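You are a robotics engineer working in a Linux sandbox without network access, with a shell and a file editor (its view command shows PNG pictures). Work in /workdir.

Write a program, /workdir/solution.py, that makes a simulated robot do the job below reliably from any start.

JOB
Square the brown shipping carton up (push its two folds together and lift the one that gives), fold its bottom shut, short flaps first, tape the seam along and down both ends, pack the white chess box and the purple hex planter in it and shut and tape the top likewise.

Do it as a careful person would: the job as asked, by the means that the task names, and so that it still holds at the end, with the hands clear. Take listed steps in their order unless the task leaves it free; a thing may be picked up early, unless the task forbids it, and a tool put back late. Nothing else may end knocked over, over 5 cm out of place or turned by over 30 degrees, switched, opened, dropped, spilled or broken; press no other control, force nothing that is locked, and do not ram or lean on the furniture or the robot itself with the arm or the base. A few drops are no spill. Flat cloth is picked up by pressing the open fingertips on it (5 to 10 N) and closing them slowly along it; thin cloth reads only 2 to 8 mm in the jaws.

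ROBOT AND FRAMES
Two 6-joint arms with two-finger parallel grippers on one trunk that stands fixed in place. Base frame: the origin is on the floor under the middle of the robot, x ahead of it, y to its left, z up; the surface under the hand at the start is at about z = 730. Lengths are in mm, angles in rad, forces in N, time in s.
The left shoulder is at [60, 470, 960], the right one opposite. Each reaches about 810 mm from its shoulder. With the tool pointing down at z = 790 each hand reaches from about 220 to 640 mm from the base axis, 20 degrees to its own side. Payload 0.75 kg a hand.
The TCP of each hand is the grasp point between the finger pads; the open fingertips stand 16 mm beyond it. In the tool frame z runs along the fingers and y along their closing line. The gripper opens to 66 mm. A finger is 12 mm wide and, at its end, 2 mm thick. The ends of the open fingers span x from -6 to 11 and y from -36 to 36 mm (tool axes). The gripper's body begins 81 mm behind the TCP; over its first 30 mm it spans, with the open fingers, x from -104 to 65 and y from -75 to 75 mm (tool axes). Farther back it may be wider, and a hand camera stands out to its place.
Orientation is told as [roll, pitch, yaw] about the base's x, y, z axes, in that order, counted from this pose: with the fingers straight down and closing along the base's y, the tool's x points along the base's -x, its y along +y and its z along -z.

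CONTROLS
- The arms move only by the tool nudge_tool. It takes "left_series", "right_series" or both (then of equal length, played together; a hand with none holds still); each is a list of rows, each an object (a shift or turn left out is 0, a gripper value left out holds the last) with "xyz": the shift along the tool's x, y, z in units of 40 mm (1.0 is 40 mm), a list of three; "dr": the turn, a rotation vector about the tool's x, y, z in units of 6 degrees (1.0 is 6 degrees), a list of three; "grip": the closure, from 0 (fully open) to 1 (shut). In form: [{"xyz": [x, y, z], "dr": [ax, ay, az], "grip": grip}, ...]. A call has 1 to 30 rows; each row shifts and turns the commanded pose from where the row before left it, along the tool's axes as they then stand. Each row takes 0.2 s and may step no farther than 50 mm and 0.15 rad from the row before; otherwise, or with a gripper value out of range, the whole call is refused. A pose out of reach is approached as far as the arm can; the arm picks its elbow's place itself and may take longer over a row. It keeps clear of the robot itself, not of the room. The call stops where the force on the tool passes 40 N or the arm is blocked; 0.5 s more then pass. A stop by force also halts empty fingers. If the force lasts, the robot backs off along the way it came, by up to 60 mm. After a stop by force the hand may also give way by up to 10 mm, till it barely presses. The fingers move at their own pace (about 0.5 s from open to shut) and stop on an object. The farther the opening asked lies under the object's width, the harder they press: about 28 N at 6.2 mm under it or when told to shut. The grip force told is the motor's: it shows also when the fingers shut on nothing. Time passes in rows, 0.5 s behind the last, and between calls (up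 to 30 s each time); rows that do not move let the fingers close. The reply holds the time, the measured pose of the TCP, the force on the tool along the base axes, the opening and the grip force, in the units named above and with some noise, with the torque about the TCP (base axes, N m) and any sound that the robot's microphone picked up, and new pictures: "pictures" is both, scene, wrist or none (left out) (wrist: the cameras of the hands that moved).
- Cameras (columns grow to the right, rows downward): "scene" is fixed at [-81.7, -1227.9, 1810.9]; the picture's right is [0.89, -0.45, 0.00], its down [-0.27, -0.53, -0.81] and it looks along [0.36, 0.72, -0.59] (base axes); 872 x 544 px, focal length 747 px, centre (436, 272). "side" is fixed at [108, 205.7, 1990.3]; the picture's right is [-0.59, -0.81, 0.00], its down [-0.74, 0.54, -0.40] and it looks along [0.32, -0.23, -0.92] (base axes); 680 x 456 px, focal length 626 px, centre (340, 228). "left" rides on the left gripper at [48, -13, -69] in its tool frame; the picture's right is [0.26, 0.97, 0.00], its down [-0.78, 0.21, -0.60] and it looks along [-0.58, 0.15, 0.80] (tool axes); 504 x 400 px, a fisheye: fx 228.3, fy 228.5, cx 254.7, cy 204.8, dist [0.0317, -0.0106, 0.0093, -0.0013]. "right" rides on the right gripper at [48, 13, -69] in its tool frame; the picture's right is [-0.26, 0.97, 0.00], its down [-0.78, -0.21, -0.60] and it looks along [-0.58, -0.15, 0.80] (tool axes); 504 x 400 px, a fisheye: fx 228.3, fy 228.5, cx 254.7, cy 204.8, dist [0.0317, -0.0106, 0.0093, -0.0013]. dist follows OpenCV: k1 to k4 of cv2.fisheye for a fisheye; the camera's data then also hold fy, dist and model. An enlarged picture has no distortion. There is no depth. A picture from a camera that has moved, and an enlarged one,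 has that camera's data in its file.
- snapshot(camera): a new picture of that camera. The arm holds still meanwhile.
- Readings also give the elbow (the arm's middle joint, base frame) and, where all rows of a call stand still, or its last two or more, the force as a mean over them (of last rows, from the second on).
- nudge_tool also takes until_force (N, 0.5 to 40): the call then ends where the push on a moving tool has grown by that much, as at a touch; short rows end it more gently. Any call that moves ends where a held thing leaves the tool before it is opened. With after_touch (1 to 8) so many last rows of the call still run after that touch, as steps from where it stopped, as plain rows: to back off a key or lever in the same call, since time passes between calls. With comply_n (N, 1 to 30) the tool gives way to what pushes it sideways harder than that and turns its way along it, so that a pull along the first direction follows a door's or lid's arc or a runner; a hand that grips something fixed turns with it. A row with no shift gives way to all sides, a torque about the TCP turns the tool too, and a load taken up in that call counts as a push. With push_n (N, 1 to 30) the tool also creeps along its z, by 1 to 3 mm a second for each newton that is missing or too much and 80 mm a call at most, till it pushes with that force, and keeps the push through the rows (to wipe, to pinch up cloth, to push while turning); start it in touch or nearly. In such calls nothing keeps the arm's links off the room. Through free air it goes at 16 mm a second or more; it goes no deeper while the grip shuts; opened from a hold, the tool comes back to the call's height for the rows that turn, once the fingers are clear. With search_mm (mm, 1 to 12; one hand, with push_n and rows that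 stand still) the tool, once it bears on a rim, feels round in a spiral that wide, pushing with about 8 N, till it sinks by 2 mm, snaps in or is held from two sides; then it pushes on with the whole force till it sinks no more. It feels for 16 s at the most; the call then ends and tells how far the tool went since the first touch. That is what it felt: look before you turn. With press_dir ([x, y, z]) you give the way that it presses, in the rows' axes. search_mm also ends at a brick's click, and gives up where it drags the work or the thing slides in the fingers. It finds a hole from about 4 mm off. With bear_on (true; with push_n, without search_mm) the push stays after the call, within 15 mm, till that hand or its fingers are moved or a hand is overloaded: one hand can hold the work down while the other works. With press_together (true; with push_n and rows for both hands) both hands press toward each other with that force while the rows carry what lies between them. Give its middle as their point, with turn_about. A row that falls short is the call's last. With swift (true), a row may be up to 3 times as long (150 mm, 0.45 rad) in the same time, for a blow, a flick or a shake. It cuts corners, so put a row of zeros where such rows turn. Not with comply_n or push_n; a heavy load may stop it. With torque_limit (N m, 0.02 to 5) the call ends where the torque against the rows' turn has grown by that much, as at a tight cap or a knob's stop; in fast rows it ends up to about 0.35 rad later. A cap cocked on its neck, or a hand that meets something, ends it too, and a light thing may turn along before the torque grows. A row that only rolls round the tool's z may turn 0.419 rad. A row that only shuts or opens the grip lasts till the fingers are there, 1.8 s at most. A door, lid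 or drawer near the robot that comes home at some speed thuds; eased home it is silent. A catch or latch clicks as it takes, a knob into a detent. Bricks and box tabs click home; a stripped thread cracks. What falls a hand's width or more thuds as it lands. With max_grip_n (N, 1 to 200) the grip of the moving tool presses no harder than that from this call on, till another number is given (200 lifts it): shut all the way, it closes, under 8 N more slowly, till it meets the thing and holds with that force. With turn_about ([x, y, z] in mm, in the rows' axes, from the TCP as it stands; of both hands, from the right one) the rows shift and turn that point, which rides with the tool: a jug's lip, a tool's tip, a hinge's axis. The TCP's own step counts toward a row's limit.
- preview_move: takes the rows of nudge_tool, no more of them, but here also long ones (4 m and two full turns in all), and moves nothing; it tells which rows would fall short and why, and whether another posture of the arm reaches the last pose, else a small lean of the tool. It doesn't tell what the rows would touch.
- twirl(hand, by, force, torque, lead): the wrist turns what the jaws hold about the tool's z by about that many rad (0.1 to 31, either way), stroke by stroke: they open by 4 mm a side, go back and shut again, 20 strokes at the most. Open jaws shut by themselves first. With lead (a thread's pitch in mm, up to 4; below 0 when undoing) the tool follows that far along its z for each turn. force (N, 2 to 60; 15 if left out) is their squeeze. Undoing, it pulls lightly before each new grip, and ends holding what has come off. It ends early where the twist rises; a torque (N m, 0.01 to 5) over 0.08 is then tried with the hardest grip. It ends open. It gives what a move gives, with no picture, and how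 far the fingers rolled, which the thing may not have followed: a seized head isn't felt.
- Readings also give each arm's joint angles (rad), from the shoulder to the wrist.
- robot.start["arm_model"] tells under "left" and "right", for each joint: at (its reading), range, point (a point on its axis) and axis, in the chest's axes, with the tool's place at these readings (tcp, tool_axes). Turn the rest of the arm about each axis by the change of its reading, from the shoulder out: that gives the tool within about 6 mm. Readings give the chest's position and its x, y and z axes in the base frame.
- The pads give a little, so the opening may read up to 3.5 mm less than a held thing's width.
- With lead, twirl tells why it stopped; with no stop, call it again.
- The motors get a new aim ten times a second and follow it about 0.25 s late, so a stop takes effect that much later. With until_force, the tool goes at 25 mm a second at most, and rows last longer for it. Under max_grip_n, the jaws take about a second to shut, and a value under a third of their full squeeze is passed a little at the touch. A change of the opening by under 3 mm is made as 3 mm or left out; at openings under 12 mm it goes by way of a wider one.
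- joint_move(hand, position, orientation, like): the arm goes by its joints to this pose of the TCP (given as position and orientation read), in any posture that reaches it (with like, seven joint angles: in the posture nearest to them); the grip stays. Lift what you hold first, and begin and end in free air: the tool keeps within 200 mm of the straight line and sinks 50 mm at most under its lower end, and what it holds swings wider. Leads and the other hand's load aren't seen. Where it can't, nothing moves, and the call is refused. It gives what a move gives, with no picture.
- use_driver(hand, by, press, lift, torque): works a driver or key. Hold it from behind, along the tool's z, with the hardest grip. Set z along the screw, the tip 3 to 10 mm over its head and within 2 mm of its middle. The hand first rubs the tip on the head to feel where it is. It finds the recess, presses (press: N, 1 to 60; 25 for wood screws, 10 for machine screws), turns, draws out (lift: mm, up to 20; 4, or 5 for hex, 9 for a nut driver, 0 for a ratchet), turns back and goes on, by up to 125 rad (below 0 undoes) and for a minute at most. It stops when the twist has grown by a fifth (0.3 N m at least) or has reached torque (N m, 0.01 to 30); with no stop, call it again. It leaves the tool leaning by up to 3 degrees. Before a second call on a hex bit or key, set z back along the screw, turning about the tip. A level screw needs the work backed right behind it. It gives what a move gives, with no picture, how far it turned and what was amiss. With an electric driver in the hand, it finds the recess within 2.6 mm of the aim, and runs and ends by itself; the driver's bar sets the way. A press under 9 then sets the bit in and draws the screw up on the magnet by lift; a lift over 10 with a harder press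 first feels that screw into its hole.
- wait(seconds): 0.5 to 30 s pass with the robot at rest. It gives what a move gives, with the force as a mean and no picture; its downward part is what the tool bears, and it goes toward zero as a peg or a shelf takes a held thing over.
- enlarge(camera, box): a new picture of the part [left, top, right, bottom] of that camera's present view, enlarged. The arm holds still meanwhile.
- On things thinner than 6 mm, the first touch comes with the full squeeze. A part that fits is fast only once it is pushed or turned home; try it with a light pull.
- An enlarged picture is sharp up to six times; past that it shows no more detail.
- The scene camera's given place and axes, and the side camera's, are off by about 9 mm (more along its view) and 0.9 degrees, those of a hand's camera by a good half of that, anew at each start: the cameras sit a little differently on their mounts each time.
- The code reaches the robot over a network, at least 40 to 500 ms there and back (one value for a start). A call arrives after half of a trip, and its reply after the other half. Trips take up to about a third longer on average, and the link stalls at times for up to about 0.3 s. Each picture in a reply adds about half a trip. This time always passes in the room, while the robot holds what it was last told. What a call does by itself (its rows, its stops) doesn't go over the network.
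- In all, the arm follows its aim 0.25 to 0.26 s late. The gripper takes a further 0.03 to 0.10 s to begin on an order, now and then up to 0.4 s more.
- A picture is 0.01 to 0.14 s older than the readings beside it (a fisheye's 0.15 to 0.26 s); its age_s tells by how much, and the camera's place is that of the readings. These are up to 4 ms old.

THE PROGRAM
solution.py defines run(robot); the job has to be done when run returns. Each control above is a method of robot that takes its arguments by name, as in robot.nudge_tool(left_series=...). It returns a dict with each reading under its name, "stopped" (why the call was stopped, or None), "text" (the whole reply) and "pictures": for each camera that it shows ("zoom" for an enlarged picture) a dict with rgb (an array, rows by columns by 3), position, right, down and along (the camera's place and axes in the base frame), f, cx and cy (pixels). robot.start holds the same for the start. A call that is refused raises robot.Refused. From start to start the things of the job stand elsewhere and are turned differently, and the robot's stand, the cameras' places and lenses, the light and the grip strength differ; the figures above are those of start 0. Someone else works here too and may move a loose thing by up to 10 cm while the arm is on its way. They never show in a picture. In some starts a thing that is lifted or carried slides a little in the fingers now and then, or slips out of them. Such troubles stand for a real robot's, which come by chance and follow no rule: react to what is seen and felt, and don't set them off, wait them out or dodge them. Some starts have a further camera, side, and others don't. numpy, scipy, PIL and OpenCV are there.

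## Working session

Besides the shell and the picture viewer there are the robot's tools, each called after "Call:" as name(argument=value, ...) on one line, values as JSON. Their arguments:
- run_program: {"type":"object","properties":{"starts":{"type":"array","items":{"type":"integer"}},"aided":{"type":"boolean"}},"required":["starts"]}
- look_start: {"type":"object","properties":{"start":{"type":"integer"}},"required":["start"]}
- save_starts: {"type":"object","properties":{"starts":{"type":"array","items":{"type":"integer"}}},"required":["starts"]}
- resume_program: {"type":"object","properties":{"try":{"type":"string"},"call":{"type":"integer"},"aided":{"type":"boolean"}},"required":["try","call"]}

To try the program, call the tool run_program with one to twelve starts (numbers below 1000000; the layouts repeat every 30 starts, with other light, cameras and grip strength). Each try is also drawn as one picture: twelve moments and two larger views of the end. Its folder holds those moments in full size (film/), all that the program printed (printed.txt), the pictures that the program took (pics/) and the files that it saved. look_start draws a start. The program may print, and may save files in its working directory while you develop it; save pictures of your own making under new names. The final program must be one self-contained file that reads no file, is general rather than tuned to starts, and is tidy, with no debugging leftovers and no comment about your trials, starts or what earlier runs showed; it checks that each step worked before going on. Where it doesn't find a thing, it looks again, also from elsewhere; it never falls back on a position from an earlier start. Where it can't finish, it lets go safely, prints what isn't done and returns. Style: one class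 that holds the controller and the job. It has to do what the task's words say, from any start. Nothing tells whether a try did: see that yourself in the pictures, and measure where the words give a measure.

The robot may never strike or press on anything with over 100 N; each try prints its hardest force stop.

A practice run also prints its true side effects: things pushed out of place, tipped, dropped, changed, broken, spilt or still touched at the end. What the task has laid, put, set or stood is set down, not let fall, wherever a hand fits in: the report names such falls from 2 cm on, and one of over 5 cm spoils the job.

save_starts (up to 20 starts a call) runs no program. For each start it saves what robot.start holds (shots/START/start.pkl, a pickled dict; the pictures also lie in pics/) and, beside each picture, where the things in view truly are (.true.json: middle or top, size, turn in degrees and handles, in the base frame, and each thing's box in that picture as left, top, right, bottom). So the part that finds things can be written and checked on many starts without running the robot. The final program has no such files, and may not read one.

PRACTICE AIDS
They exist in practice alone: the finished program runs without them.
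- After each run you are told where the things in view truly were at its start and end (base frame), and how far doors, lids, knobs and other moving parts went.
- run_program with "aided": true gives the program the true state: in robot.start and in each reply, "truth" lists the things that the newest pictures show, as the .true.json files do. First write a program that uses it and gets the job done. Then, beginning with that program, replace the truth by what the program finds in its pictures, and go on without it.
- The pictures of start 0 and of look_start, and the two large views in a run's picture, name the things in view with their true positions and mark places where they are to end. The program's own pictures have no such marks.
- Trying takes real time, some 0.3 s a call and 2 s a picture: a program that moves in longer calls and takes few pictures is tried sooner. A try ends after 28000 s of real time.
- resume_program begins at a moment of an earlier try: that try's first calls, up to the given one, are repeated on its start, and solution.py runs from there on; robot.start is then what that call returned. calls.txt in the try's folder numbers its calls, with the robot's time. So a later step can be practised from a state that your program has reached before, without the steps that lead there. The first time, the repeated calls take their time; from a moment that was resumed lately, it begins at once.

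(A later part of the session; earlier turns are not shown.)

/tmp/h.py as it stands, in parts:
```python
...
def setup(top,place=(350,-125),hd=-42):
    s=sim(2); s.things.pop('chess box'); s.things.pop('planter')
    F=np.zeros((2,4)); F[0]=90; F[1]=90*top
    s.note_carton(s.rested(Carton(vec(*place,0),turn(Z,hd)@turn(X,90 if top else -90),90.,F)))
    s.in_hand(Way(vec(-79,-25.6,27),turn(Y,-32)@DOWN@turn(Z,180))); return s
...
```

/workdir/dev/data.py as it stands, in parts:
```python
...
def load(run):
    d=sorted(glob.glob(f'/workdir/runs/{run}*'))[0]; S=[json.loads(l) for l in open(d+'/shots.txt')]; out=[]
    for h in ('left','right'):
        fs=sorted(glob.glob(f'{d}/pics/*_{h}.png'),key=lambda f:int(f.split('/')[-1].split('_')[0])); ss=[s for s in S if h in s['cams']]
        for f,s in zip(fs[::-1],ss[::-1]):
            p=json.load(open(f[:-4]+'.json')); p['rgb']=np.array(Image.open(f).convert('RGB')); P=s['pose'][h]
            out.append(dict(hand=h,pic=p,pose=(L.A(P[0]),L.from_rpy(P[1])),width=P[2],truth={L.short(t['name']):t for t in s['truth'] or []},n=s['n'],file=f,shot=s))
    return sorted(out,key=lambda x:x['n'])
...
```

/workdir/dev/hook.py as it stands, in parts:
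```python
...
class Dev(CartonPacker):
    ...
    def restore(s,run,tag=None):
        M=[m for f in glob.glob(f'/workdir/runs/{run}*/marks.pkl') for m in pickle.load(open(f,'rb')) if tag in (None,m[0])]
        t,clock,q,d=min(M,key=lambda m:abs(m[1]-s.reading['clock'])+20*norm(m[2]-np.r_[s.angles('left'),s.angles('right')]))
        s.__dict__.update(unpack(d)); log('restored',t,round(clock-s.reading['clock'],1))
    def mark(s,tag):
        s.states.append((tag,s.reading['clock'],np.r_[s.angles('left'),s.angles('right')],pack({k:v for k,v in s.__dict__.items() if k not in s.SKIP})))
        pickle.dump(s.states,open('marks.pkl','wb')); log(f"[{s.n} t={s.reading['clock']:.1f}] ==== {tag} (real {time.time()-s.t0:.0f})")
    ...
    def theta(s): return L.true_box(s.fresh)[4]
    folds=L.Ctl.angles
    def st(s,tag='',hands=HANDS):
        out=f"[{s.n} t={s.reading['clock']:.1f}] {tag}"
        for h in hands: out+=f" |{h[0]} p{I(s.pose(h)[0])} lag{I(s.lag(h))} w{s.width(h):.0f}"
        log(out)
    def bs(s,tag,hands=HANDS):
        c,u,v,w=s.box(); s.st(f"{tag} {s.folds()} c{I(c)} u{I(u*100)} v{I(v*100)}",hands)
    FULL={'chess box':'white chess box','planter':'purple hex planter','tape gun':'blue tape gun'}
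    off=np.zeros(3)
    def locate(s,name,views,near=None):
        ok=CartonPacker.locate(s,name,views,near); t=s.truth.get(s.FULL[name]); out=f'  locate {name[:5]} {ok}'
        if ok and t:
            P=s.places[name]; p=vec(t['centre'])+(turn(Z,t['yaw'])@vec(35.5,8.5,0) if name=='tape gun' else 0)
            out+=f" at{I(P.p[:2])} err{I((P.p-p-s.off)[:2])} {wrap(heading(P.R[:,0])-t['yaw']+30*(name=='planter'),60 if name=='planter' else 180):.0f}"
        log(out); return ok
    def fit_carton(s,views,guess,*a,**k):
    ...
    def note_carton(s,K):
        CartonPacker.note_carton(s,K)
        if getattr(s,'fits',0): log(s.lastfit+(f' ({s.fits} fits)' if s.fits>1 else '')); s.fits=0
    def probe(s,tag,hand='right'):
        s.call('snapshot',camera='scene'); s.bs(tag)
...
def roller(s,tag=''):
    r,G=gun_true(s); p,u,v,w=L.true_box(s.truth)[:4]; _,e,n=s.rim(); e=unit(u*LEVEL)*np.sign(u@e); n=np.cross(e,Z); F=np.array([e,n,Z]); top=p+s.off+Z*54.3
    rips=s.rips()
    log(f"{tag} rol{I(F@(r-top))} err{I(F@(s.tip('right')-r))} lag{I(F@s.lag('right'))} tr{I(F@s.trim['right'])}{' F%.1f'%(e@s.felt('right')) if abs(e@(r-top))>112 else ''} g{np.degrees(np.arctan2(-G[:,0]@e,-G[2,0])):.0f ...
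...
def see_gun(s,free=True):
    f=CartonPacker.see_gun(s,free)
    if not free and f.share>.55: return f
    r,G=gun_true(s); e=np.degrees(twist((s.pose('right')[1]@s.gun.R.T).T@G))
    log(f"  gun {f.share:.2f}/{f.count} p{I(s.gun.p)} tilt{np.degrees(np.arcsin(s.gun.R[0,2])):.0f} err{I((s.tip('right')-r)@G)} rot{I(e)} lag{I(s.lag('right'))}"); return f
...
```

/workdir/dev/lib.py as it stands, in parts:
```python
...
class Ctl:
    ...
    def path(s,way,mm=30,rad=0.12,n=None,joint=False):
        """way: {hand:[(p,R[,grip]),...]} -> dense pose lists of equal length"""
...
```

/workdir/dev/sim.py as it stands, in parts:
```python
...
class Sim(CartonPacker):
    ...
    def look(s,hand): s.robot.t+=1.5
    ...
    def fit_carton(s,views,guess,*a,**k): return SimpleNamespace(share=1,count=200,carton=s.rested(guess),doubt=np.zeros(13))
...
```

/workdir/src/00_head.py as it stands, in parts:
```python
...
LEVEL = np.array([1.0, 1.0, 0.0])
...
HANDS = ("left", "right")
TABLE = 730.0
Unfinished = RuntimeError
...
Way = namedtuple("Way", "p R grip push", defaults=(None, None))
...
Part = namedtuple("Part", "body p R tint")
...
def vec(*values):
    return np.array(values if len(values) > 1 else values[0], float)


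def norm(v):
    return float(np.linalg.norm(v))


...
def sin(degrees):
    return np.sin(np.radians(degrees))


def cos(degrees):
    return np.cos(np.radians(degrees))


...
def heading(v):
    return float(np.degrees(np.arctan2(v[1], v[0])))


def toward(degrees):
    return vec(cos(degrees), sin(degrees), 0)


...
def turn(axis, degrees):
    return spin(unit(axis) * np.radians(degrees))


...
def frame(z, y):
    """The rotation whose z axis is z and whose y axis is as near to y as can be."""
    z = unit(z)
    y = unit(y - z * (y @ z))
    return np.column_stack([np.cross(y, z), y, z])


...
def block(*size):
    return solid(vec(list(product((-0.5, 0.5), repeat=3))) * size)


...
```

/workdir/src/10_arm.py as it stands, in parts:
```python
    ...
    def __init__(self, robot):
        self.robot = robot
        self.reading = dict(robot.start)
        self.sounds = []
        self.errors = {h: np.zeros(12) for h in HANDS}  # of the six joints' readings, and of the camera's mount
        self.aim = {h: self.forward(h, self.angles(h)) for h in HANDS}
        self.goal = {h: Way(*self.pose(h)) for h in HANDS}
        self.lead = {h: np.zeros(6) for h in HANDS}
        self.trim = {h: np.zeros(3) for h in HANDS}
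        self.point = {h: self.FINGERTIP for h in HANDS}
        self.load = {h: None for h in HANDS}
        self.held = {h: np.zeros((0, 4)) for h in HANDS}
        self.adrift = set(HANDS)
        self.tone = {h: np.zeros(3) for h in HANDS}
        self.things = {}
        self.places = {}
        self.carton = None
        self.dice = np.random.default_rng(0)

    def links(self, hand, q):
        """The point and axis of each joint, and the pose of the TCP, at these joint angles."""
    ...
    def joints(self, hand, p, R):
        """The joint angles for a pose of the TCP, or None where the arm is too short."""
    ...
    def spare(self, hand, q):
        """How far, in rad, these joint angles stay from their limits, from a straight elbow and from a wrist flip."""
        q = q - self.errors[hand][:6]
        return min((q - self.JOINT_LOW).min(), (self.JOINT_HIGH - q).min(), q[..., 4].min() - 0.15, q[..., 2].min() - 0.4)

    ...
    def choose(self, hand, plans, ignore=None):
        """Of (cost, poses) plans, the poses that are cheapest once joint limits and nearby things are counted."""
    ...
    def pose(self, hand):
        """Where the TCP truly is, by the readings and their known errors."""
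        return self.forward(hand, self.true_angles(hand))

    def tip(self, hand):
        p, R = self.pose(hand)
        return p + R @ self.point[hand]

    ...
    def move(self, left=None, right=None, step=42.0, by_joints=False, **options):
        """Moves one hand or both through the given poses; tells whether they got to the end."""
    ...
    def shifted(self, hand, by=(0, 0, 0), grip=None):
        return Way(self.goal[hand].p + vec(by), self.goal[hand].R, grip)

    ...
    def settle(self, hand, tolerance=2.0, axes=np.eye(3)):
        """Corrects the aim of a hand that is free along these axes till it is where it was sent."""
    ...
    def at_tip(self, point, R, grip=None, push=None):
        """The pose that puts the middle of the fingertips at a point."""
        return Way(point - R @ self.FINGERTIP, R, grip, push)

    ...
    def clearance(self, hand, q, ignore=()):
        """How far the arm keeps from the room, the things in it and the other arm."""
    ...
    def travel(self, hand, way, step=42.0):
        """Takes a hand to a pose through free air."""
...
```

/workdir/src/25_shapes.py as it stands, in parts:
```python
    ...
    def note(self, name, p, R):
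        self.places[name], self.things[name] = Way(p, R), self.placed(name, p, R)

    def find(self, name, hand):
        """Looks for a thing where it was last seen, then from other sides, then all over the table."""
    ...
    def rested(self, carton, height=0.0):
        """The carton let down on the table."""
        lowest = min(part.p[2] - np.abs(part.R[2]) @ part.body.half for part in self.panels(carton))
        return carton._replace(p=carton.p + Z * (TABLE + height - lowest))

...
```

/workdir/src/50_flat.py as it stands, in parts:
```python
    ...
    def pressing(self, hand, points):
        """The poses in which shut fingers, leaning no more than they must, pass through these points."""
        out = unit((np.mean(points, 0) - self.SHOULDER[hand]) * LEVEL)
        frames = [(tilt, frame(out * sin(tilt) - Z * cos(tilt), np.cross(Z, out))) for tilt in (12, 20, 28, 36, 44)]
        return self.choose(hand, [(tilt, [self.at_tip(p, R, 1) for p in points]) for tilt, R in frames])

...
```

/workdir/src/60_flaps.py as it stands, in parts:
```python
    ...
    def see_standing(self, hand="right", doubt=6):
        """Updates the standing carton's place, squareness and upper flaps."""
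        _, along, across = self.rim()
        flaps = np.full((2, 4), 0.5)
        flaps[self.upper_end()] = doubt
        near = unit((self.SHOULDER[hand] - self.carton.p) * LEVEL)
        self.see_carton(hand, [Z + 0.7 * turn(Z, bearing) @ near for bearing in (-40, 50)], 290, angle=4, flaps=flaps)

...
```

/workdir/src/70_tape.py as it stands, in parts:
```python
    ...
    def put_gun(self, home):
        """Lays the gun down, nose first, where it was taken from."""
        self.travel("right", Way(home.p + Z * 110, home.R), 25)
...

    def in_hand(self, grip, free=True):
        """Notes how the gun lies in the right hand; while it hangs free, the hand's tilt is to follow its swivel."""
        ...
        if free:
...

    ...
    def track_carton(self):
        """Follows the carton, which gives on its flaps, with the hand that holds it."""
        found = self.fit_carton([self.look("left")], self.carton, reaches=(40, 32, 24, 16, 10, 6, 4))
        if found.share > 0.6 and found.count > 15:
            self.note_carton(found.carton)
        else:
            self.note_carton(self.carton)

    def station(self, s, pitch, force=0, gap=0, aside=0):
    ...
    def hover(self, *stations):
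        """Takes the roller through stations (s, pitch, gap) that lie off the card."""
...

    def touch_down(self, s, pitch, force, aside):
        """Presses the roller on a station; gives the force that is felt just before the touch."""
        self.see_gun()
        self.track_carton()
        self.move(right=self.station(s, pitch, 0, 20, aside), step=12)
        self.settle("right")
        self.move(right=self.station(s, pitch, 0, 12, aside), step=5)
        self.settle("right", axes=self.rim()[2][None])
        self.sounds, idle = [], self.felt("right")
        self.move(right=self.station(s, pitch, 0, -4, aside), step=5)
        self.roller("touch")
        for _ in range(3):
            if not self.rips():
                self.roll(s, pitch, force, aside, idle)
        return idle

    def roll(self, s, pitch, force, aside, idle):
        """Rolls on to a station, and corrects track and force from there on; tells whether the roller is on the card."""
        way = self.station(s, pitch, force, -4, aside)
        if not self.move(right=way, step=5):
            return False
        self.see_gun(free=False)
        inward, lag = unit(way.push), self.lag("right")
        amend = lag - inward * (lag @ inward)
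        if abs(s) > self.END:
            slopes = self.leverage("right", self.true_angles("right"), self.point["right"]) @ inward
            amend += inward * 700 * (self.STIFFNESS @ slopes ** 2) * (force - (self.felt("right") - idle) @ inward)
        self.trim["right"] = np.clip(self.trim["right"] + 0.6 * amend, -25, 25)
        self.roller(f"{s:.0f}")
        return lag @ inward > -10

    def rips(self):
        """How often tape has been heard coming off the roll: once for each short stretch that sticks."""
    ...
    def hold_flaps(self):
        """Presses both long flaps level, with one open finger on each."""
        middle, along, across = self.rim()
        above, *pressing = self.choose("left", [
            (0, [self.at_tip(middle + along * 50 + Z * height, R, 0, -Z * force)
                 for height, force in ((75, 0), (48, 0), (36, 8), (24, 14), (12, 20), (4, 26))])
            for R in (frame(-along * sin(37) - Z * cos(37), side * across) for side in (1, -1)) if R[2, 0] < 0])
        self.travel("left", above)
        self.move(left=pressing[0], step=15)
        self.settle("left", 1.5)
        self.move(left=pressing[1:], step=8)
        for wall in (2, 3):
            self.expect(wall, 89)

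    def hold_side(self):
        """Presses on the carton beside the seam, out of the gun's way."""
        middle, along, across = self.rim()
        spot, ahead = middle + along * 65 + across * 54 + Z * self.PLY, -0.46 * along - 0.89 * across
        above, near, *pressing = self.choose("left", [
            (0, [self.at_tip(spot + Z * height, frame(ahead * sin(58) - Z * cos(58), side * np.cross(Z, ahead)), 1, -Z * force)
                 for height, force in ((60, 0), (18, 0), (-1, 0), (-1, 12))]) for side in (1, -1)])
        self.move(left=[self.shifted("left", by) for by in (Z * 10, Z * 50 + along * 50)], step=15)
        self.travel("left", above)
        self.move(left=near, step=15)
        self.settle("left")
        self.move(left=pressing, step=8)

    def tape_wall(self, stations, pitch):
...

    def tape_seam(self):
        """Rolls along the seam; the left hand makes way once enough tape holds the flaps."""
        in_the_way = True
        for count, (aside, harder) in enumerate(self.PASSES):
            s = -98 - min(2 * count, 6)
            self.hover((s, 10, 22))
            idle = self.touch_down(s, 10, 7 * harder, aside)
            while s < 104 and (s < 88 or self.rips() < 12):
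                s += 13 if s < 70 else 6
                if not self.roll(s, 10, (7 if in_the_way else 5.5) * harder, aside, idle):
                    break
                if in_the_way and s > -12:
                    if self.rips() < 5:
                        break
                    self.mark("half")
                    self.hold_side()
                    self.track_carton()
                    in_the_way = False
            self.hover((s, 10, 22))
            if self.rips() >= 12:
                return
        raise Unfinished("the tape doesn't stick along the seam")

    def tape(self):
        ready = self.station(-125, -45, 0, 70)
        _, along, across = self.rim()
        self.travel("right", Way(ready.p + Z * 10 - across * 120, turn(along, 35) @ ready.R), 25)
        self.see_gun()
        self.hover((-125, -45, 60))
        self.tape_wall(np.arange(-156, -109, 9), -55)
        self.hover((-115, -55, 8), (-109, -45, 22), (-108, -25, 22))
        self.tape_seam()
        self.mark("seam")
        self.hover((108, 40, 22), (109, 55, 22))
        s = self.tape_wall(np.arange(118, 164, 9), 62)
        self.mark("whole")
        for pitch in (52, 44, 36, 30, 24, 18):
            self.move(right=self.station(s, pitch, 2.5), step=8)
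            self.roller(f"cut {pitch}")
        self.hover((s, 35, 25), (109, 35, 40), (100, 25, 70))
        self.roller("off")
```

```bash
cd /workdir; cat tests/v.py; cat tools/l; ls runs | tail -8; grep -v '^  gun' runs/081_start2/log.txt | head -60
```

```text
def vee(mid,az,rho,back=0,F=0,gap=25,tau=20):
    """az: of the diagonal, right to left; rho: 90 at the start, -90 at the end"""
    d=toward(az); f=np.cross(d,Z); x=-f*cos(rho)+Z*sin(rho); out={}
    for h,s in (('left',-1),('right',1)):
        z=s*d; y=np.cross(z,x); t=tau*sin(rho); R=frame(z*cos(t)-x*sin(t),y)
        p=mid-z*(131.7-gap*cos(22.4)+back)+y*gap*sin(22.4)*SG
        out[h]=Way(p-R@A(2.5+8.5*np.clip(t/9,-1,1),0,16),R,1-gap/33,z*F)
    return out
SG=1
def flip(c,end=A(380,0,0),F=11):
    o,e,n=work(c); cen=o-Z*62; az=heading(e)-34.2
    H=vee(cen+Z*110,az,90,65,tau=35); rise(c,1000); c.move(**H,by_joints=True)
    c.move(**vee(cen,az,90,35),look=True); c.bs('at')
    H=vee(cen,az,90)
    for h,w in H.items(): log(h,[I(np.array([e,n,Z])@(w.p+w.R@A(11,s*25,16)-cen)) for s in (1,-1)])
    c.move(**H,step=8); c.bs('touch'); c.move(**vee(cen,az,90,0,F),step=8,look=True); c.bs('squeezed')
    up=cen+Z*28; e2=A(end[0],end[1],up[2])
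    W=[[(up,az,90)],[(up+(e2-up)*f,az+(90-az)*f,90) for f in (.25,.5,.75,1)]]
    T=[(A(end[0],end[1],730+28+max(108*cos(90-rho),-71*cos(90-rho),71)+122*abs(cos(rho))*(1 if rho>0 else .8)),90,rho) for rho in np.arange(82.5,-91,-7.5)]
    T=[(A(end[0],end[1],730+28+max(max(108*cos(90-rho),-71*cos(90-rho))+122*abs(cos(rho)),140 if abs(rho)<50 else 0)),90,rho) for rho in np.arange(82.5,-91,-7.5)]
    W+=[T[:6],T[6:12],T[12:18],T[18:]]
    for ws in W:
        P=[vee(*w,0,F) for w in ws]; ok=c.move(**{h:[p[h] for p in P] for h in H},step=25)
        c.bs(f'{I(ws[-1][0])}{I(ws[-1][1:])} ')
        if not ok: return
    m=A(end[0],end[1],730+8+50.5+12)
    c.move(**vee(m-Z*4,90,-90,0,F),step=6); c.bs('down')
    c.move(**vee(m-Z*2,90,-90)); c.move(**vee(m,90,-90,40),step=10); c.bs('open')
    c.move(**vee(m+Z*150,90,-90,70,tau=35)); c.call('snapshot',camera='side'); c.bs('clear')
#!/bin/bash
# short logs, from a mark on: l [mark] [run]
cd /workdir; tools/lgs $2 | awk -v m="==== $1" '/^#/{print; on=(m=="==== ")} index($0,m){on=1} /Error|Traceback|STOP/{if(!on)print} on&&!/^#/{print}' | sed 's/ u([-0-9,]*) v([-0-9,]*)//; s/ B\[[-0?]* [-0?]* [-0?]* [-0?]*\]//; s/ T\[[-0?]* [-0?]* [-0?]* [-0?]*\]//; s/([-012]*,[-012]*,[-012]*,[-012]*)//g' | grep -v "locate.*True" | cut -c1-200
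074_start2
075_start2
076_start2
077_start2
078_start2
079_start2
080_start2
081_start2
restored gun 0.0
  carton 0.75/67 at(350,-114,851) az-41 w89 (90,90,86,89)(0,0,0,0) err(1,-2,-1) 0.7 true w89 B[96 101 84 91] T[0 0 1 ?]
touch rol(-122,-4,-53) err(-1,3,-2) lag(3,1,7) tr(-4,-1,-5) F0.8 g-57 ax0 c(2,1) B[97 101 84 91] t52 R0
-156 rol(-123,-3,-52) err(-1,4,-3) lag(2,-2,3) tr(-4,-2,-3) F3.5 g-56 ax-0 c(2,1) B[97 102 84 91] t51 R1
-147 rol(-123,1,-39) err(-1,0,-2) lag(2,0,-2) tr(-6,-2,-4) F3.6 g-54 ax-0 c(2,1) B[97 102 84 91] t51 R2
-138 rol(-123,0,-26) err(0,3,-3) lag(3,-2,-1) tr(-6,-3,-5) F3.4 g-55 ax-0 c(2,1) B[97 102 84 91] t51 R2
-129 rol(-122,-3,-19) err(-1,5,-4) lag(2,0,1) tr(-6,-3,-4) F3.2 g-54 ax-1 c(2,1) B[97 102 84 91] t52 R3
  carton 0.75/68 at(349,-114,851) az-41 w89 (90,90,86,89)(0,0,0,0) err(1,-2,-1) 0.8 true w89 B[97 102 84 91] T[0 0 1 ?]
touch rol(-94,3,18) err(-7,0,-2) lag(0,-3,-8) tr(5,4,5) g10 ax0 c(2,1) B[98 103 85 91] t52 R0
-98 rol(-90,-8,11) err(-5,2,-2) lag(-5,6,-1) tr(2,7,5) g10 ax2 c(2,1) B[99 105 91 91] t52 R1
-85 rol(-80,-8,11) err(-5,1,-2) lag(-2,7,-1) tr(1,11,5) g10 ax2 c(2,1) B[100 106 91 91] t52 R2
-72 rol(-66,-6,11) err(-6,1,-2) lag(-2,5,-1) tr(0,15,5) g10 ax2 c(2,1) B[101 107 91 91] t52 R3
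-59 rol(-54,-2,11) err(-7,1,-2) lag(-1,1,-1) tr(-1,15,5) g10 ax2 c(2,1) B[101 107 91 91] t52 R3
-46 rol(-42,-2,11) err(-7,1,-2) lag(0,1,-1) tr(-1,16,5) g10 ax2 c(2,1) B[101 108 91 91] t52 R4
-33 rol(-29,0,11) err(-5,1,-2) lag(-1,-1,-1) tr(-2,15,5) g10 ax2 c(2,1) B[102 108 91 91] t52 R5
-20 rol(-16,4,11) err(-5,1,-1) lag(0,-5,-2) tr(-2,12,5) g10 ax2 c(2,1) B[102 108 91 91] t52 R5
-7 rol(-4,3,11) err(-5,0,-2) lag(0,-3,-1) tr(-2,10,5) g10 ax2 c(2,1) B[102 108 91 91] t52 R6
[64 t=526.0] ==== half (real 103)
  carton 0.61/49 at(364,-109,852) az-50 w89 (90,90,86,89)(0,0,0,0) err(15,2,1) -8.5 true w89 B[102 108 91 91] T[0 0 0 0]
6 rol(7,13,11) err(-6,-1,-2) lag(-4,0,1) tr(-4,9,5) g9 ax2 c(10,-11) B[102 108 91 91] t52 R7
19 rol(14,16,11) err(-7,-1,-2) lag(2,-1,0) tr(-3,9,5) g9 ax2 c(10,-11) B[102 108 91 91] t51 R7
32 rol(28,17,11) err(-5,-1,-1) lag(-1,0,0) tr(-4,9,5) g9 ax2 c(10,-11) B[102 108 91 91] t52 R8
45 rol(41,18,11) err(-6,0,-1) lag(0,0,0) tr(-4,9,5) g9 ax2 c(10,-11) B[102 108 91 91] t52 R8
58 rol(51,21,12) err(-5,-1,-2) lag(1,0,0) tr(-3,9,5) g9 ax2 c(10,-11) B[102 108 91 91] t52 R8
71 rol(67,22,12) err(-7,0,-2) lag(-1,-1,-1) tr(-4,8,5) g9 ax2 c(10,-11) B[102 107 91 91] t52 R8
77 rol(70,23,12) err(-7,-1,-2) lag(3,0,-1) tr(-2,8,5) g9 ax2 c(10,-11) B[102 107 91 91] t52 R8
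83 rol(79,24,12) err(-5,-1,-1) lag(-2,-1,-1) tr(-3,8,5) g9 ax2 c(10,-11) B[101 107 91 91] t52 R8
89 rol(83,25,12) err(-4,-1,-1) lag(-1,0,-1) tr(-4,8,5) g10 ax2 c(10,-11) B[101 107 91 91] t52 R8
95 rol(90,26,12) err(-6,-1,-1) lag(1,0,-2) tr(-3,8,5) g9 ax2 c(10,-11) B[101 107 91 91] t52 R8
101 rol(94,28,12) err(-6,-1,-1) lag(1,-1,-2) tr(-3,7,5) g10 ax2 c(10,-11) B[101 107 91 91] t52 R8
107 rol(102,27,12) err(-8,-1,-2) lag(-1,1,-1) tr(-3,8,5) g10 ax2 c(10,-11) B[101 107 91 91] t51 R8
    heard: snap t=587.5
  carton 0.60/49 at(368,-107,852) az-52 w89 (90,90,86,89)(0,0,0,0) err(19,3,1) -10.5 true w89 B[101 107 91 91] T[0 0 -0 1]
touch rol(-103,10,12) err(-6,-1,-3) lag(-2,-5,1) tr(6,10,-2) g10 ax0 c(12,-15) B[101 106 91 91] t51 R0
-100 rol(-103,9,11) err(-4,0,-1) lag(-4,-4,0) tr(3,7,-2) g10 ax0 c(12,-15) B[101 106 91 91] t52 R1
-87 rol(-88,6,11) err(-7,3,-2) lag(-4,-2,0) tr(1,6,-2) g9 ax1 c(12,-15) B[101 106 91 91] t52 R1
-74 rol(-84,8,11) err(-5,2,-2) lag(3,-1,0) tr(2,6,-2) g10 ax1 c(12,-15) B[100 106 91 91] t51 R2
-61 rol(-63,12,11) err(-7,1,-2) lag(-3,-2,1) tr(1,4,-2) g9 ax1 c(12,-15) B[100 106 91 91] t51 R3
-48 rol(-54,13,11) err(-7,2,-2) lag(1,0,0) tr(1,4,-2) g9 ax1 c(12,-15) B[100 106 91 91] t51 R3
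-35 rol(-43,14,11) err(-5,2,-1) lag(0,0,0) tr(1,4,-2) g10 ax1 c(12,-15) B[100 106 91 91] t51 R4
-22 rol(-30,17,11) err(-6,2,-1) lag(1,0,0) tr(2,4,-2) g9 ax1 c(12,-15) B[100 106 91 91] t51 R4
-9 rol(-18,19,11) err(-5,1,-1) lag(1,1,0) tr(2,5,-2) g10 ax1 c(12,-15) B[100 106 91 91] t51 R4
4 rol(-3,22,11) err(-5,1,-1) lag(-1,0,0) tr(2,5,-2) g10 ax1 c(12,-15) B[100 106 91 91] t51 R4
17 rol(11,25,11) err(-6,1,-1) lag(-1,0,0) tr(1,5,-2) g9 ax1 c(12,-15) B[100 106 91 91] t51 R4
30 rol(22,28,12) err(-5,0,-2) lag(-1,0,0) tr(0,5,-2) g9 ax1 c(12,-15) B[100 106 91 91] t51 R4
43 rol(35,31,12) err(-5,0,-1) lag(0,0,-1) tr(0,5,-2) g9 ax1 c(12,-15) B[100 106 91 91] t51 R4
56 rol(49,31,12) err(-5,1,-2) lag(-2,1,0) tr(-1,6,-2) g9 ax1 c(12,-15) B[100 106 91 91] t52 R4
    heard: snap t=643.0
69 rol(58,35,12) err(-6,0,-2) lag(3,0,-1) tr(1,6,-2) g9 ax1 c(12,-15) B[100 106 91 91] t51 R4
82 rol(56,37,12) err(-4,-2,-1) lag(12,-1,-1) tr(8,5,-2) g12 ax1 c(12,-15) B[100 106 91 91] t51 R4
88 rol(58,39,12) err(-5,-2,-1) lag(8,0,-1) tr(13,5,-2) g15 ax1 c(12,-14) B[100 106 91 91] t51 R4
94 rol(60,41,12) err(-8,-1,-1) lag(22,-1,-1) tr(26,5,-2) g17 ax1 c(12,-13) B[100 106 91 91] t51 R4
100 rol(59,46,12) err(-6,-2,0) lag(33,-3,-2) tr(35,2,-2) g17 ax0 c(12,-13) B[100 106 91 91] t51 R4
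106 rol(61,45,12) err(-7,-2,0) lag(38,-2,-2) tr(35,2,-2) g17 ax0 c(12,-13) B[100 106 91 91] t51 R4
  carton 0.58/46 at(369,-106,852) az-52 w89 (90,90,86,89)(0,0,0,0) err(18,4,1) -10.4 true w89 B[100 105 90 91] T[0 0 -2 2]
touch rol(-108,-16,10) err(-6,1,-3) lag(4,1,2) tr(3,4,0) g9 ax1 c(12,-13) B[100 105 90 91] t50 R0
-102 rol(-115,-21,6) err(-3,3,-3) lag(4,8,6) tr(5,9,0) F1.1 g10 ax1 c(12,-13) B[100 105 90 91] t51 R0
-102 rol(-113,-21,6) err(-7,2,-2) lag(6,10,7) tr(9,15,0) F2.0 g11 ax1 c(12,-15) B[100 105 90 91] t52 R0
-102 rol(-113,-21,6) err(-6,2,-2) lag(5,6,6) tr(11,19,0) F2.4 g12 ax1 c(12,-15) B[100 105 90 91] t52 R0
-89 rol(-113,-13,5) err(-6,-1,-1) lag(7,-3,7) tr(15,17,0) F3.6 g17 ax2 c(12,-15) B[100 105 90 91] t50 R0
```

```bash
cd /workdir; python - <<'E'
import re
p='src/70_tape.py'; s=open(p).read()
s=s.replace('''        """Follows the carton, which gives on its flaps, with the hand that holds it."""
        found = self.fit_carton([self.look("left")], self.carton, reaches=(40, 32, 24, 16, 10, 6, 4))
        if found.share > 0.6 and found.count > 15:
            self.note_carton(found.carton)
        else:
            self.note_carton(self.carton)
''','''        """Follows the carton, which gives a little, by the camera or the fingertips of the hand that holds it."""
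        if self.pinned is not None:
            self.note_carton(self.carton._replace(p=self.pinned + self.tip("left") * LEVEL))
            return
        found = self.fit_carton([self.look("left")], self.carton, reaches=(40, 32, 24, 16, 10, 6, 4))
        self.note_carton(found.carton if found.share > 0.66 and found.count > 25 else self.carton)
''')
s=s.replace('''        self.roller("touch")
''','''        self.trim["right"] += self.rim()[2] * force * (abs(s) < self.END)
        self.roller("touch")
''')
s=s.replace('''        return lag @ inward > -10
''','''        return lag @ inward > -10 and norm(lag) < 20
''')
s=s.replace('''        self.move(left=pressing[1:], step=8)
''','''        self.move(left=pressing[1:], step=8)
        self.pinned = None
''')
s=s.replace('''        above, near, *pressing = self.choose("left", [
            (0, [self.at_tip(spot''','''        above, near, touching, pressing = self.choose("left", [
            (0, [self.at_tip(spot''')
s=s.replace('''        self.move(left=pressing, step=8)
''','''        self.move(left=touching, step=8)
        self.pinned = self.carton.p - self.tip("left") * LEVEL
        self.move(left=pressing, step=8)
        self.track_carton()
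''')
a=s.index('    def tape_seam'); b=s.index('    def tape(self)')
s=s[:a]+'''    def tape_seam(self):
        """Rolls along the seam; the left hand makes way once enough tape holds the flaps."""
        for aside, harder in self.PASSES:
            s = -98
            self.hover((s, 10, 22))
            idle = self.touch_down(s, 10, 7 * harder, aside)
            while s < 104 and (s < 88 or self.rips() < 12) and self.rips() > (s + 80) / 17.5:
                if self.pinned is None and s > -12:
                    self.hold_side()
                s += 13 if s < 70 else 6
                if not self.roll(s, 10, (7 if self.pinned is None else 5.5) * harder, aside, idle):
                    break
            self.hover((s, 10, 22))
            if self.rips() >= 12:
                return
        raise Unfinished("the tape doesn't stick along the seam")

'''+s[b:]
s=s.replace("np.arange(118, 164, 9), 62","np.arange(121, 167, 9), 62")
open(p,'w').write(s)
p='src/10_arm.py'; s=open(p).read()
s=s.replace('''        self.carton = None
''','''        self.carton = None
        self.pinned = None  # the carton's middle, from the left fingertips while these press on it
        self.gun, self.swivel = None, 0.0
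''')
open(p,'w').write(s)
E
cat > src/80_flip.py <<'E'

    # ------------------------------------------------------------------ turning the carton over

    PACK_PLACE = vec(380, 0, 0)
    DIAGONAL = np.degrees(np.arctan2(WIDTH + 2 * PLY, LENGTH + 2 * PLY))

    def clasp(self, middle, azimuth, roll, force=0, back=0, tilt=20):
        """The open hands astride two opposite corners, rolled about the level diagonal between these (90 to -90)."""
        up = -np.cross(toward(azimuth), Z) * cos(roll) + Z * sin(roll)
        reach = np.hypot(self.LENGTH, self.WIDTH) / 2 + 5.5 - 33 * sin(2 * self.DIAGONAL) + back
        tilt, ways = tilt * sin(roll), {}
        for hand, ahead in zip(HANDS, (-toward(azimuth), toward(azimuth))):
            across = np.cross(ahead, up)
            R = frame(ahead * cos(tilt) - up * sin(tilt), across)
            edge = vec(2.5 + 8.5 * np.clip(tilt / 9, -1, 1), 0, 16)
            ways[hand] = Way(middle - ahead * reach + across * 33 * cos(2 * self.DIAGONAL) - R @ edge, R, 0, ahead * force)
        return ways

    def move_both(self, poses, step):
        return self.move(**{hand: [pose[hand] for pose in poses] for hand in HANDS}, step=step)

    def flip(self, force=11):
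        """Clasps the carton between both hands, lifts it, turns it bottom down and sets it down."""
        rim, along, _ = self.rim()
        middle, azimuth = rim - Z * 58, heading(along) - self.DIAGONAL
        for hand in HANDS:
            self.travel(hand, self.clasp(middle + Z * 25, azimuth, 90, back=70, tilt=26)[hand])
        self.move(**self.clasp(middle, azimuth, 90, back=14), step=20)
        for hand in HANDS:
            self.settle(hand)
        self.probe("near")
        self.move(**self.clasp(middle, azimuth, 90), step=6)
        self.probe("touch")
        self.move(**self.clasp(middle, azimuth, 90, force), step=6)
        self.probe("squeezed")
        lifted, end = middle + Z * 25, self.PACK_PLACE + Z * (middle[2] + 25)
        self.move_both([self.clasp(lifted + (end - lifted) * share, azimuth + (90 - azimuth) * share, 90, force)
                        for share in np.linspace(0, 1, 5)], 15)
        self.probe("carried")
        for rolls in np.split(np.arange(82.5, -91, -7.5), 4):
            self.move_both([self.clasp(self.PACK_PLACE + Z * (TABLE + 25 + max(115 * sin(roll), -68 * sin(roll)) + 122 * cos(roll)),
                                       90, roll, force) for roll in rolls], 25)
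            self.probe(f"rolled {rolls[-1]}")
        low = self.PACK_PLACE + Z * (TABLE + 60)
        self.move(**self.clasp(low - Z * 3, 90, -90, force), step=6)
        self.probe("down")
        self.move_both([self.clasp(low, 90, -90, back=back) for back in (0, 45)], 8)
        self.move(**self.clasp(low + Z * 60, 90, -90, back=90, tilt=30))
        self.probe("clear")
        M = turn(Y, 180) @ turn(Z, 90 - azimuth)
        self.note_carton(self.rested(self.carton._replace(p=self.PACK_PLACE, R=M @ self.carton.R)))
E
cat > /tmp/f.py <<'E'
import sys; sys.path.insert(0,'/workdir/dev')
exec(open('/tmp/h.py').read())
E
cat /tmp/h.py; cat dev/sim.py
```

```text
exec(open('/workdir/dev/vis.py').read()); exec(open('/workdir/dev/sim.py').read())
Sim.probe=Sim.mark=Sim.roller=lambda *a:0
def setup(top,place=(350,-125),hd=-42):
    s=sim(2); s.things.pop('chess box'); s.things.pop('planter')
    F=np.zeros((2,4)); F[0]=90; F[1]=90*top
    s.note_carton(s.rested(Carton(vec(*place,0),turn(Z,hd)@turn(X,90 if top else -90),90.,F)))
    s.in_hand(Way(vec(-79,-25.6,27),turn(Y,-32)@DOWN@turn(Z,180))); return s
if __name__=='__main__':
  for top in (0,1):
    s=setup(top); _,e,n=s.rim(); F=np.array([e,n,Z]); print('rim',s.rim()[0])
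    s.hold_flaps(); s.hold_side()
    for st,p in ((-160,-55),(-160,-65),(-117,-55),(-98,10),(0,10),(95,10),(117,58),(157,58),(117,68),(157,68),(117,76),(157,76)):
        w=s.station(st,p); q=s.joints('right',w.p,w.R)
        if q is None: print(st,p,None); continue
        Lv=s.leverage('right',q,s.point['right']); C=1000*F@(Lv.T*s.STIFFNESS)@Lv@F.T
        print(st,p,w.p.round(),q,round(s.spare('right',q),2),'clr',s.clearance('right',q,('carton',)).round(),'Cz',C[2],'Ce',C[0],'Cnn',C[1,1].round(1),'ff',(Lv@(-Z*11 if abs(st)<108 else -np.sign(st)*e*3)*1000).round())
"""kinematic stand-in with ideal vision, to check plans offline: exec after dev/vis.py"""
class Fake:
    class Refused(Exception): pass
    def __init__(s):
        s.start=dict(R.start); s.t=0; s.P={h:c.forward(h,np.delete(vec(s.start[h+'_joint angles']),2)) for h in HANDS}; s.w={h:66 for h in HANDS}; s.stop={h:0 for h in HANDS}
    def reply(s):
        r={'clock':s.t,'stopped':None,'text':'','pictures':{}}
        for h,(p,R) in s.P.items(): r.update({h+'_width':max(s.w[h],s.stop[h]),h+'_joint angles':np.insert(c.joints(h,p,R),2,0)})
        return r
    def nudge_tool(s,left_series=None,right_series=None,**k):
        for h,L in (('left',left_series),('right',right_series)):
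            for row in L or []:
                p,R=s.P[h]; s.P[h]=(p+R@vec(row['xyz'])*40,R@spin(np.radians(vec(row['dr'])*6)))
                if 'grip' in row: s.w[h]=66*(1-row['grip'])
        s.t+=.9+.2*len(left_series or right_series); return s.reply()
    def wait(s,**k): s.t+=1; return s.reply()
    joint_move=wait
class Sim(CartonPacker):
    FRICTION=np.zeros(6); UNBORNE=np.zeros(6)
    def look(s,hand): s.robot.t+=1.5
    def locate(s,name,views,near=None): return True
    def holds(s,hand,name): return True
    def fit_carton(s,views,guess,*a,**k): return SimpleNamespace(share=1,count=200,carton=s.rested(guess),doubt=np.zeros(13))
    def spot(s,*a): return []
def sim(start):
    s=Sim(Fake()); t=TRUTH[start]; K=truecarton(t); s.note_carton(s.flat(*K.p[:2],heading(K.R[:,0])))
    s.things["back of the table"]=[Part(block(300, 540, h), vec(x, -215, TABLE + h/2), np.eye(3), None) for x,h in ((785,90),(840,280))]
    for nm,full in (('chess box','white chess box'),('planter','purple hex planter')): s.note(nm,vec(*t[full]['centre'][:2],TABLE),turn(Z,t[full]['yaw']+30*(nm=='planter')))
    s.park('left'); s.park('right'); return s
```

```bash
cd /workdir; tools/build; cat > /tmp/f.py <<'E'
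exec(open('/tmp/h.py').read().split("if __name__")[0])
s=setup(0); s.held['right']=np.zeros((0,4)); s.load['right']=None; s.point['right']=s.FINGERTIP
s.note('chess box',vec(290,195,TABLE),turn(Z,90)); s.note('planter',vec(510,195,TABLE),np.eye(3))
mv=s.move
def move(**k):
    out=''
    for h in HANDS:
        if h in k:
            W=k[h] if isinstance(k[h],list) else [k[h]]
            Q=vec([s.joints(h,w.p,w.R) for w in W]); out+=f" |{h[0]} {W[-1].p.round()} q{Q[-1].round(2)} sp{s.spare(h,Q):.2f} cl{s.clearance(h,Q,('carton',)).min():.0f}"
    print(out); return mv(**k)
s.move=move
s.flip(); print(s.carton, s.robot.t)
E
python /tmp/f.py
```

```text
1488 solution.py
 |l [293.  57. 867.] q[0.9  0.36 2.28 2.51 0.69 0.32] sp0.54 cl36
 |r [ 407. -307.  867.] q[-0.03  0.53  1.94  1.08  1.38  0.66] sp0.69 cl75
 |l [306.   2. 840.] q[0.96 0.58 2.1  2.65 0.8  0.23] sp0.41 cl-1 |r [ 394. -252.  840.] q[0.09 0.64 1.97 1.26 1.35 0.55] sp0.59 cl35
 |l [309. -12. 840.] q[0.97 0.6  2.04 2.65 0.77 0.24] sp0.41 cl5 |r [ 391. -238.  840.] q[0.13 0.63 1.97 1.29 1.33 0.55] sp0.59 cl35
 |l [309. -12. 840.] q[0.97 0.6  2.04 2.65 0.77 0.24] sp0.41 cl5 |r [ 391. -238.  840.] q[0.13 0.63 1.97 1.29 1.33 0.55] sp0.59 cl35
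 |l [368. 120. 865.] q[0.49 0.51 2.11 1.82 1.03 0.54] sp0.44 cl22 |r [ 392. -120.  865.] q[0.45 0.54 2.02 1.76 1.03 0.6 ] sp0.66 cl60
 |l [376. 119. 909.] q[ 0.51  0.43  2.22  2.12  1.11 -0.38] sp0.77 cl57 |r [ 393. -119.  926.] q[ 0.48  0.4   2.16  2.06  1.08 -0.29] sp0.73 cl76
 |l [382. 117. 865.] q[ 0.44  0.73  2.03  1.99  1.41 -1.22] sp0.49 cl52 |r [ 382. -117.  889.] q[ 0.44  0.66  2.05  1.98  1.39 -1.17] sp0.57 cl76
 |l [387. 118. 879.] q[ 0.41  0.65  1.91  1.67  1.3  -1.75] sp0.51 cl61 |r [ 370. -118.  897.] q[ 0.43  0.57  1.98  1.68  1.29 -1.74] sp0.59 cl85
 |l [392. 118. 823.] q[ 0.46  0.67  2.    1.82  1.05 -2.65] sp0.40 cl48 |r [ 368. -118.  823.] q[ 0.49  0.64  2.09  1.88  1.06 -2.72] sp0.34 cl51
 |l [392. 118. 787.] q[ 0.46  0.78  1.96  1.86  1.07 -2.73] sp0.32 cl15 |r [ 368. -118.  787.] q[ 0.49  0.75  2.05  1.92  1.08 -2.8 ] sp0.25 cl15
 |l [392. 163. 790.] q[ 0.34  0.75  2.04  1.77  1.12 -2.77] sp0.29 cl17 |r [ 368. -163.  790.] q[ 0.37  0.72  2.13  1.82  1.13 -2.84] sp0.21 cl18
 |l [392. 208. 853.] q[ 0.26  0.44  2.13  1.47  1.   -2.47] sp0.58 cl76 |r [ 368. -208.  853.] q[ 0.28  0.4   2.22  1.52  0.98 -2.53] sp0.52 cl99
Carton(p=array([380. ,   0. , 782.4]), R=array([[-0.56, -0.  , -0.83],
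       [-0.83,  0.  ,  0.56],
       [-0.  ,  1.  , -0.  ]]), angle=90.0, flaps=array([[90., 90., 90., 90.],
       [ 0.,  0.,  0.,  0.]])) 39.300000000000004
```

```bash
cd /workdir; sed -i 's/back=0, tilt=20/back=0, tilt=23/; s/back=70, tilt=26/back=70, tilt=28/' src/80_flip.py; cat > tests/t.py <<'E'
def test(c):
    c.restore('077_start2','gun'); c.in_hand(c.gun); c.see_gun()
    c.things["back of the table"]=[Part(block(300, 540, h), vec(x, -215, TABLE + h/2), np.eye(3), None) for x,h in ((785,90),(840,280))]
    home=Way(c.goal['right'].p-Z*110,c.goal['right'].R)
    c.tape(); c.put_gun(home); c.find('tape gun','right')
    c.move(left=c.shifted('left',Z*70)); c.see_standing('left'); c.mark('taped')
    c.flip(); c.mark('flipped'); c.see_standing('left')
E
tools/build tests/t.py
```

```text
1592 solution.py
```

Call:
resume_program(try="077_start2", call=244, aided=true)

```text
start 2: the program ran to its end; ended at 733 s after 184 calls; force stops 1, the hardest at 40 N; side effects: none; picture: runs/082_start2/film.png
truly, at the start (base frame, mm): brown shipping carton middle [385.0, -88.0, 732.0], turned -100.0 degrees; white chess box middle [536.0, 98.0, 749.0], turned -46.0 degrees; brown shipping carton inside top [341.0, -80.0, 803.0], turned -100.0 degrees; purple hex planter middle [477.0, 228.0, 751.0], turned -63.0 degrees; brown shipping carton back wall middle [361.0, -225.0, 741.0], turned to 178.0 degrees (shut 90.0, open 0.0); brown shipping carton back bottom flap middle [276.0, -211.0, 741.0], turned to 0.0 degrees (shut 90.0, open 0.0); brown shipping carton back top flap middle [447.0, -240.0, 741.0], turned to 0.0 degrees (shut 90.0, open 0.0); brown shipping carton right bottom flap middle [274.0, -246.0, 734.0], turned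 to -0.0 degrees (shut 90.0, open 0.0); brown shipping carton left wall middle [391.0, -53.0, 738.0], turned to 2.0 degrees (shut 90.0, open 0.0); brown shipping carton front bottom flap middle [300.0, -73.0, 732.0], turned to 0.0 degrees (shut 90.0, open 0.0); brown shipping carton front top flap middle [470.0, -102.0, 732.0], turned to 0.0 degrees (shut 90.0, open 0.0); brown shipping carton left bottom flap middle [310.0, -39.0, 738.0], turned to 0.0 degrees (shut 90.0, open 0.0); brown shipping carton left top flap middle [472.0, -67.0, 738.0], turned to 0.0 degrees (shut 90.0, open 0.0); carton leaflet middle [779.0, -173.0, 863.0], turned -94.0 degrees
truly, at the end (base frame, mm): brown shipping carton middle [437.0, -52.0, 782.0], turned -131.0 degrees; white chess box middle [508.0, 184.0, 749.0], turned -91.0 degrees; brown shipping carton inside top [383.0, -5.0, 738.0], turned -131.0 degrees; purple hex planter middle [293.0, 188.0, 751.0], turned -65.0 degrees; brown shipping carton right top flap middle [312.0, -87.0, 865.0], turned to 0.1 degrees (shut 90.0, open 0.0); brown shipping carton right wall middle [312.0, -87.0, 782.0], turned to 88.9 degrees (shut 90.0, open 0.0); brown shipping carton front top flap middle [437.0, -52.0, 869.0], turned to -0.1 degrees (shut 90.0, open 0.0); brown shipping carton right bottom flap middle [334.0, -60.0, 744.0], turned to 104.3 degrees (shut 90.0, open 0.0); brown shipping carton left top flap middle [452.0, 75.0, 865.0], turned to 0.1 degrees (shut 90.0, open 0.0); brown shipping carton front bottom flap middle [410.0, -29.0, 732.0], turned to 90.7 degrees (shut 90.0, open 0.0); brown shipping carton back top flap middle [327.0, 40.0, 869.0], turned to 0.3 degrees (shut 90.0, open 0.0); brown shipping carton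 back bottom flap middle [354.0, 17.0, 732.0], turned to 91.1 degrees (shut 90.0, open 0.0); brown shipping carton back wall middle [327.0, 40.0, 782.0], turned to 91.1 degrees (shut 90.0, open 0.0); brown shipping carton left wall middle [452.0, 75.0, 782.0], turned to 88.9 degrees (shut 90.0, open 0.0); brown shipping carton left bottom flap middle [429.0, 48.0, 741.0], turned to 98.8 degrees (shut 90.0, open 0.0); carton leaflet middle [779.0, -173.0, 863.0], turned -94.0 degrees
truly, parts that move: brown shipping carton back wall turns from 90 (shut) to 0 (open) degrees: 178 at the start, 90.8 to 178 on the way, 91.1 at the end; brown shipping carton back bottom flap turns from 90 (shut) to 0 (open) degrees: 0 at the start, 0 to 91.5 on the way, 91.1 at the end; brown shipping carton back top flap turns from 90 (shut) to 0 (open) degrees: 0 at the start, 0 to 0.7 on the way, 0.3 at the end; brown shipping carton right bottom flap turns from 90 (shut) to 0 (open) degrees: -0 at the start, -0 to 111 on the way, 104.3 at the end; brown shipping carton left wall turns from 90 (shut) to 0 (open) degrees: 2 at the start, 2 to 89.2 on the way, 88.9 at the end; brown shipping carton front bottom flap turns from 90 (shut) to 0 (open) degrees: 0 at the start, 0 to 90.9 on the way, 90.7 at the end; brown shipping carton front top flap turns from 90 (shut) to 0 (open) degrees: 0 at the start, -0.3 to 1.1 on the way, -0.1 at the end; brown shipping carton left bottom flap turns from 90 (shut) to 0 (open) degrees: 0 at the start, 0 to 104 on the way, 98.8 at the end
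```

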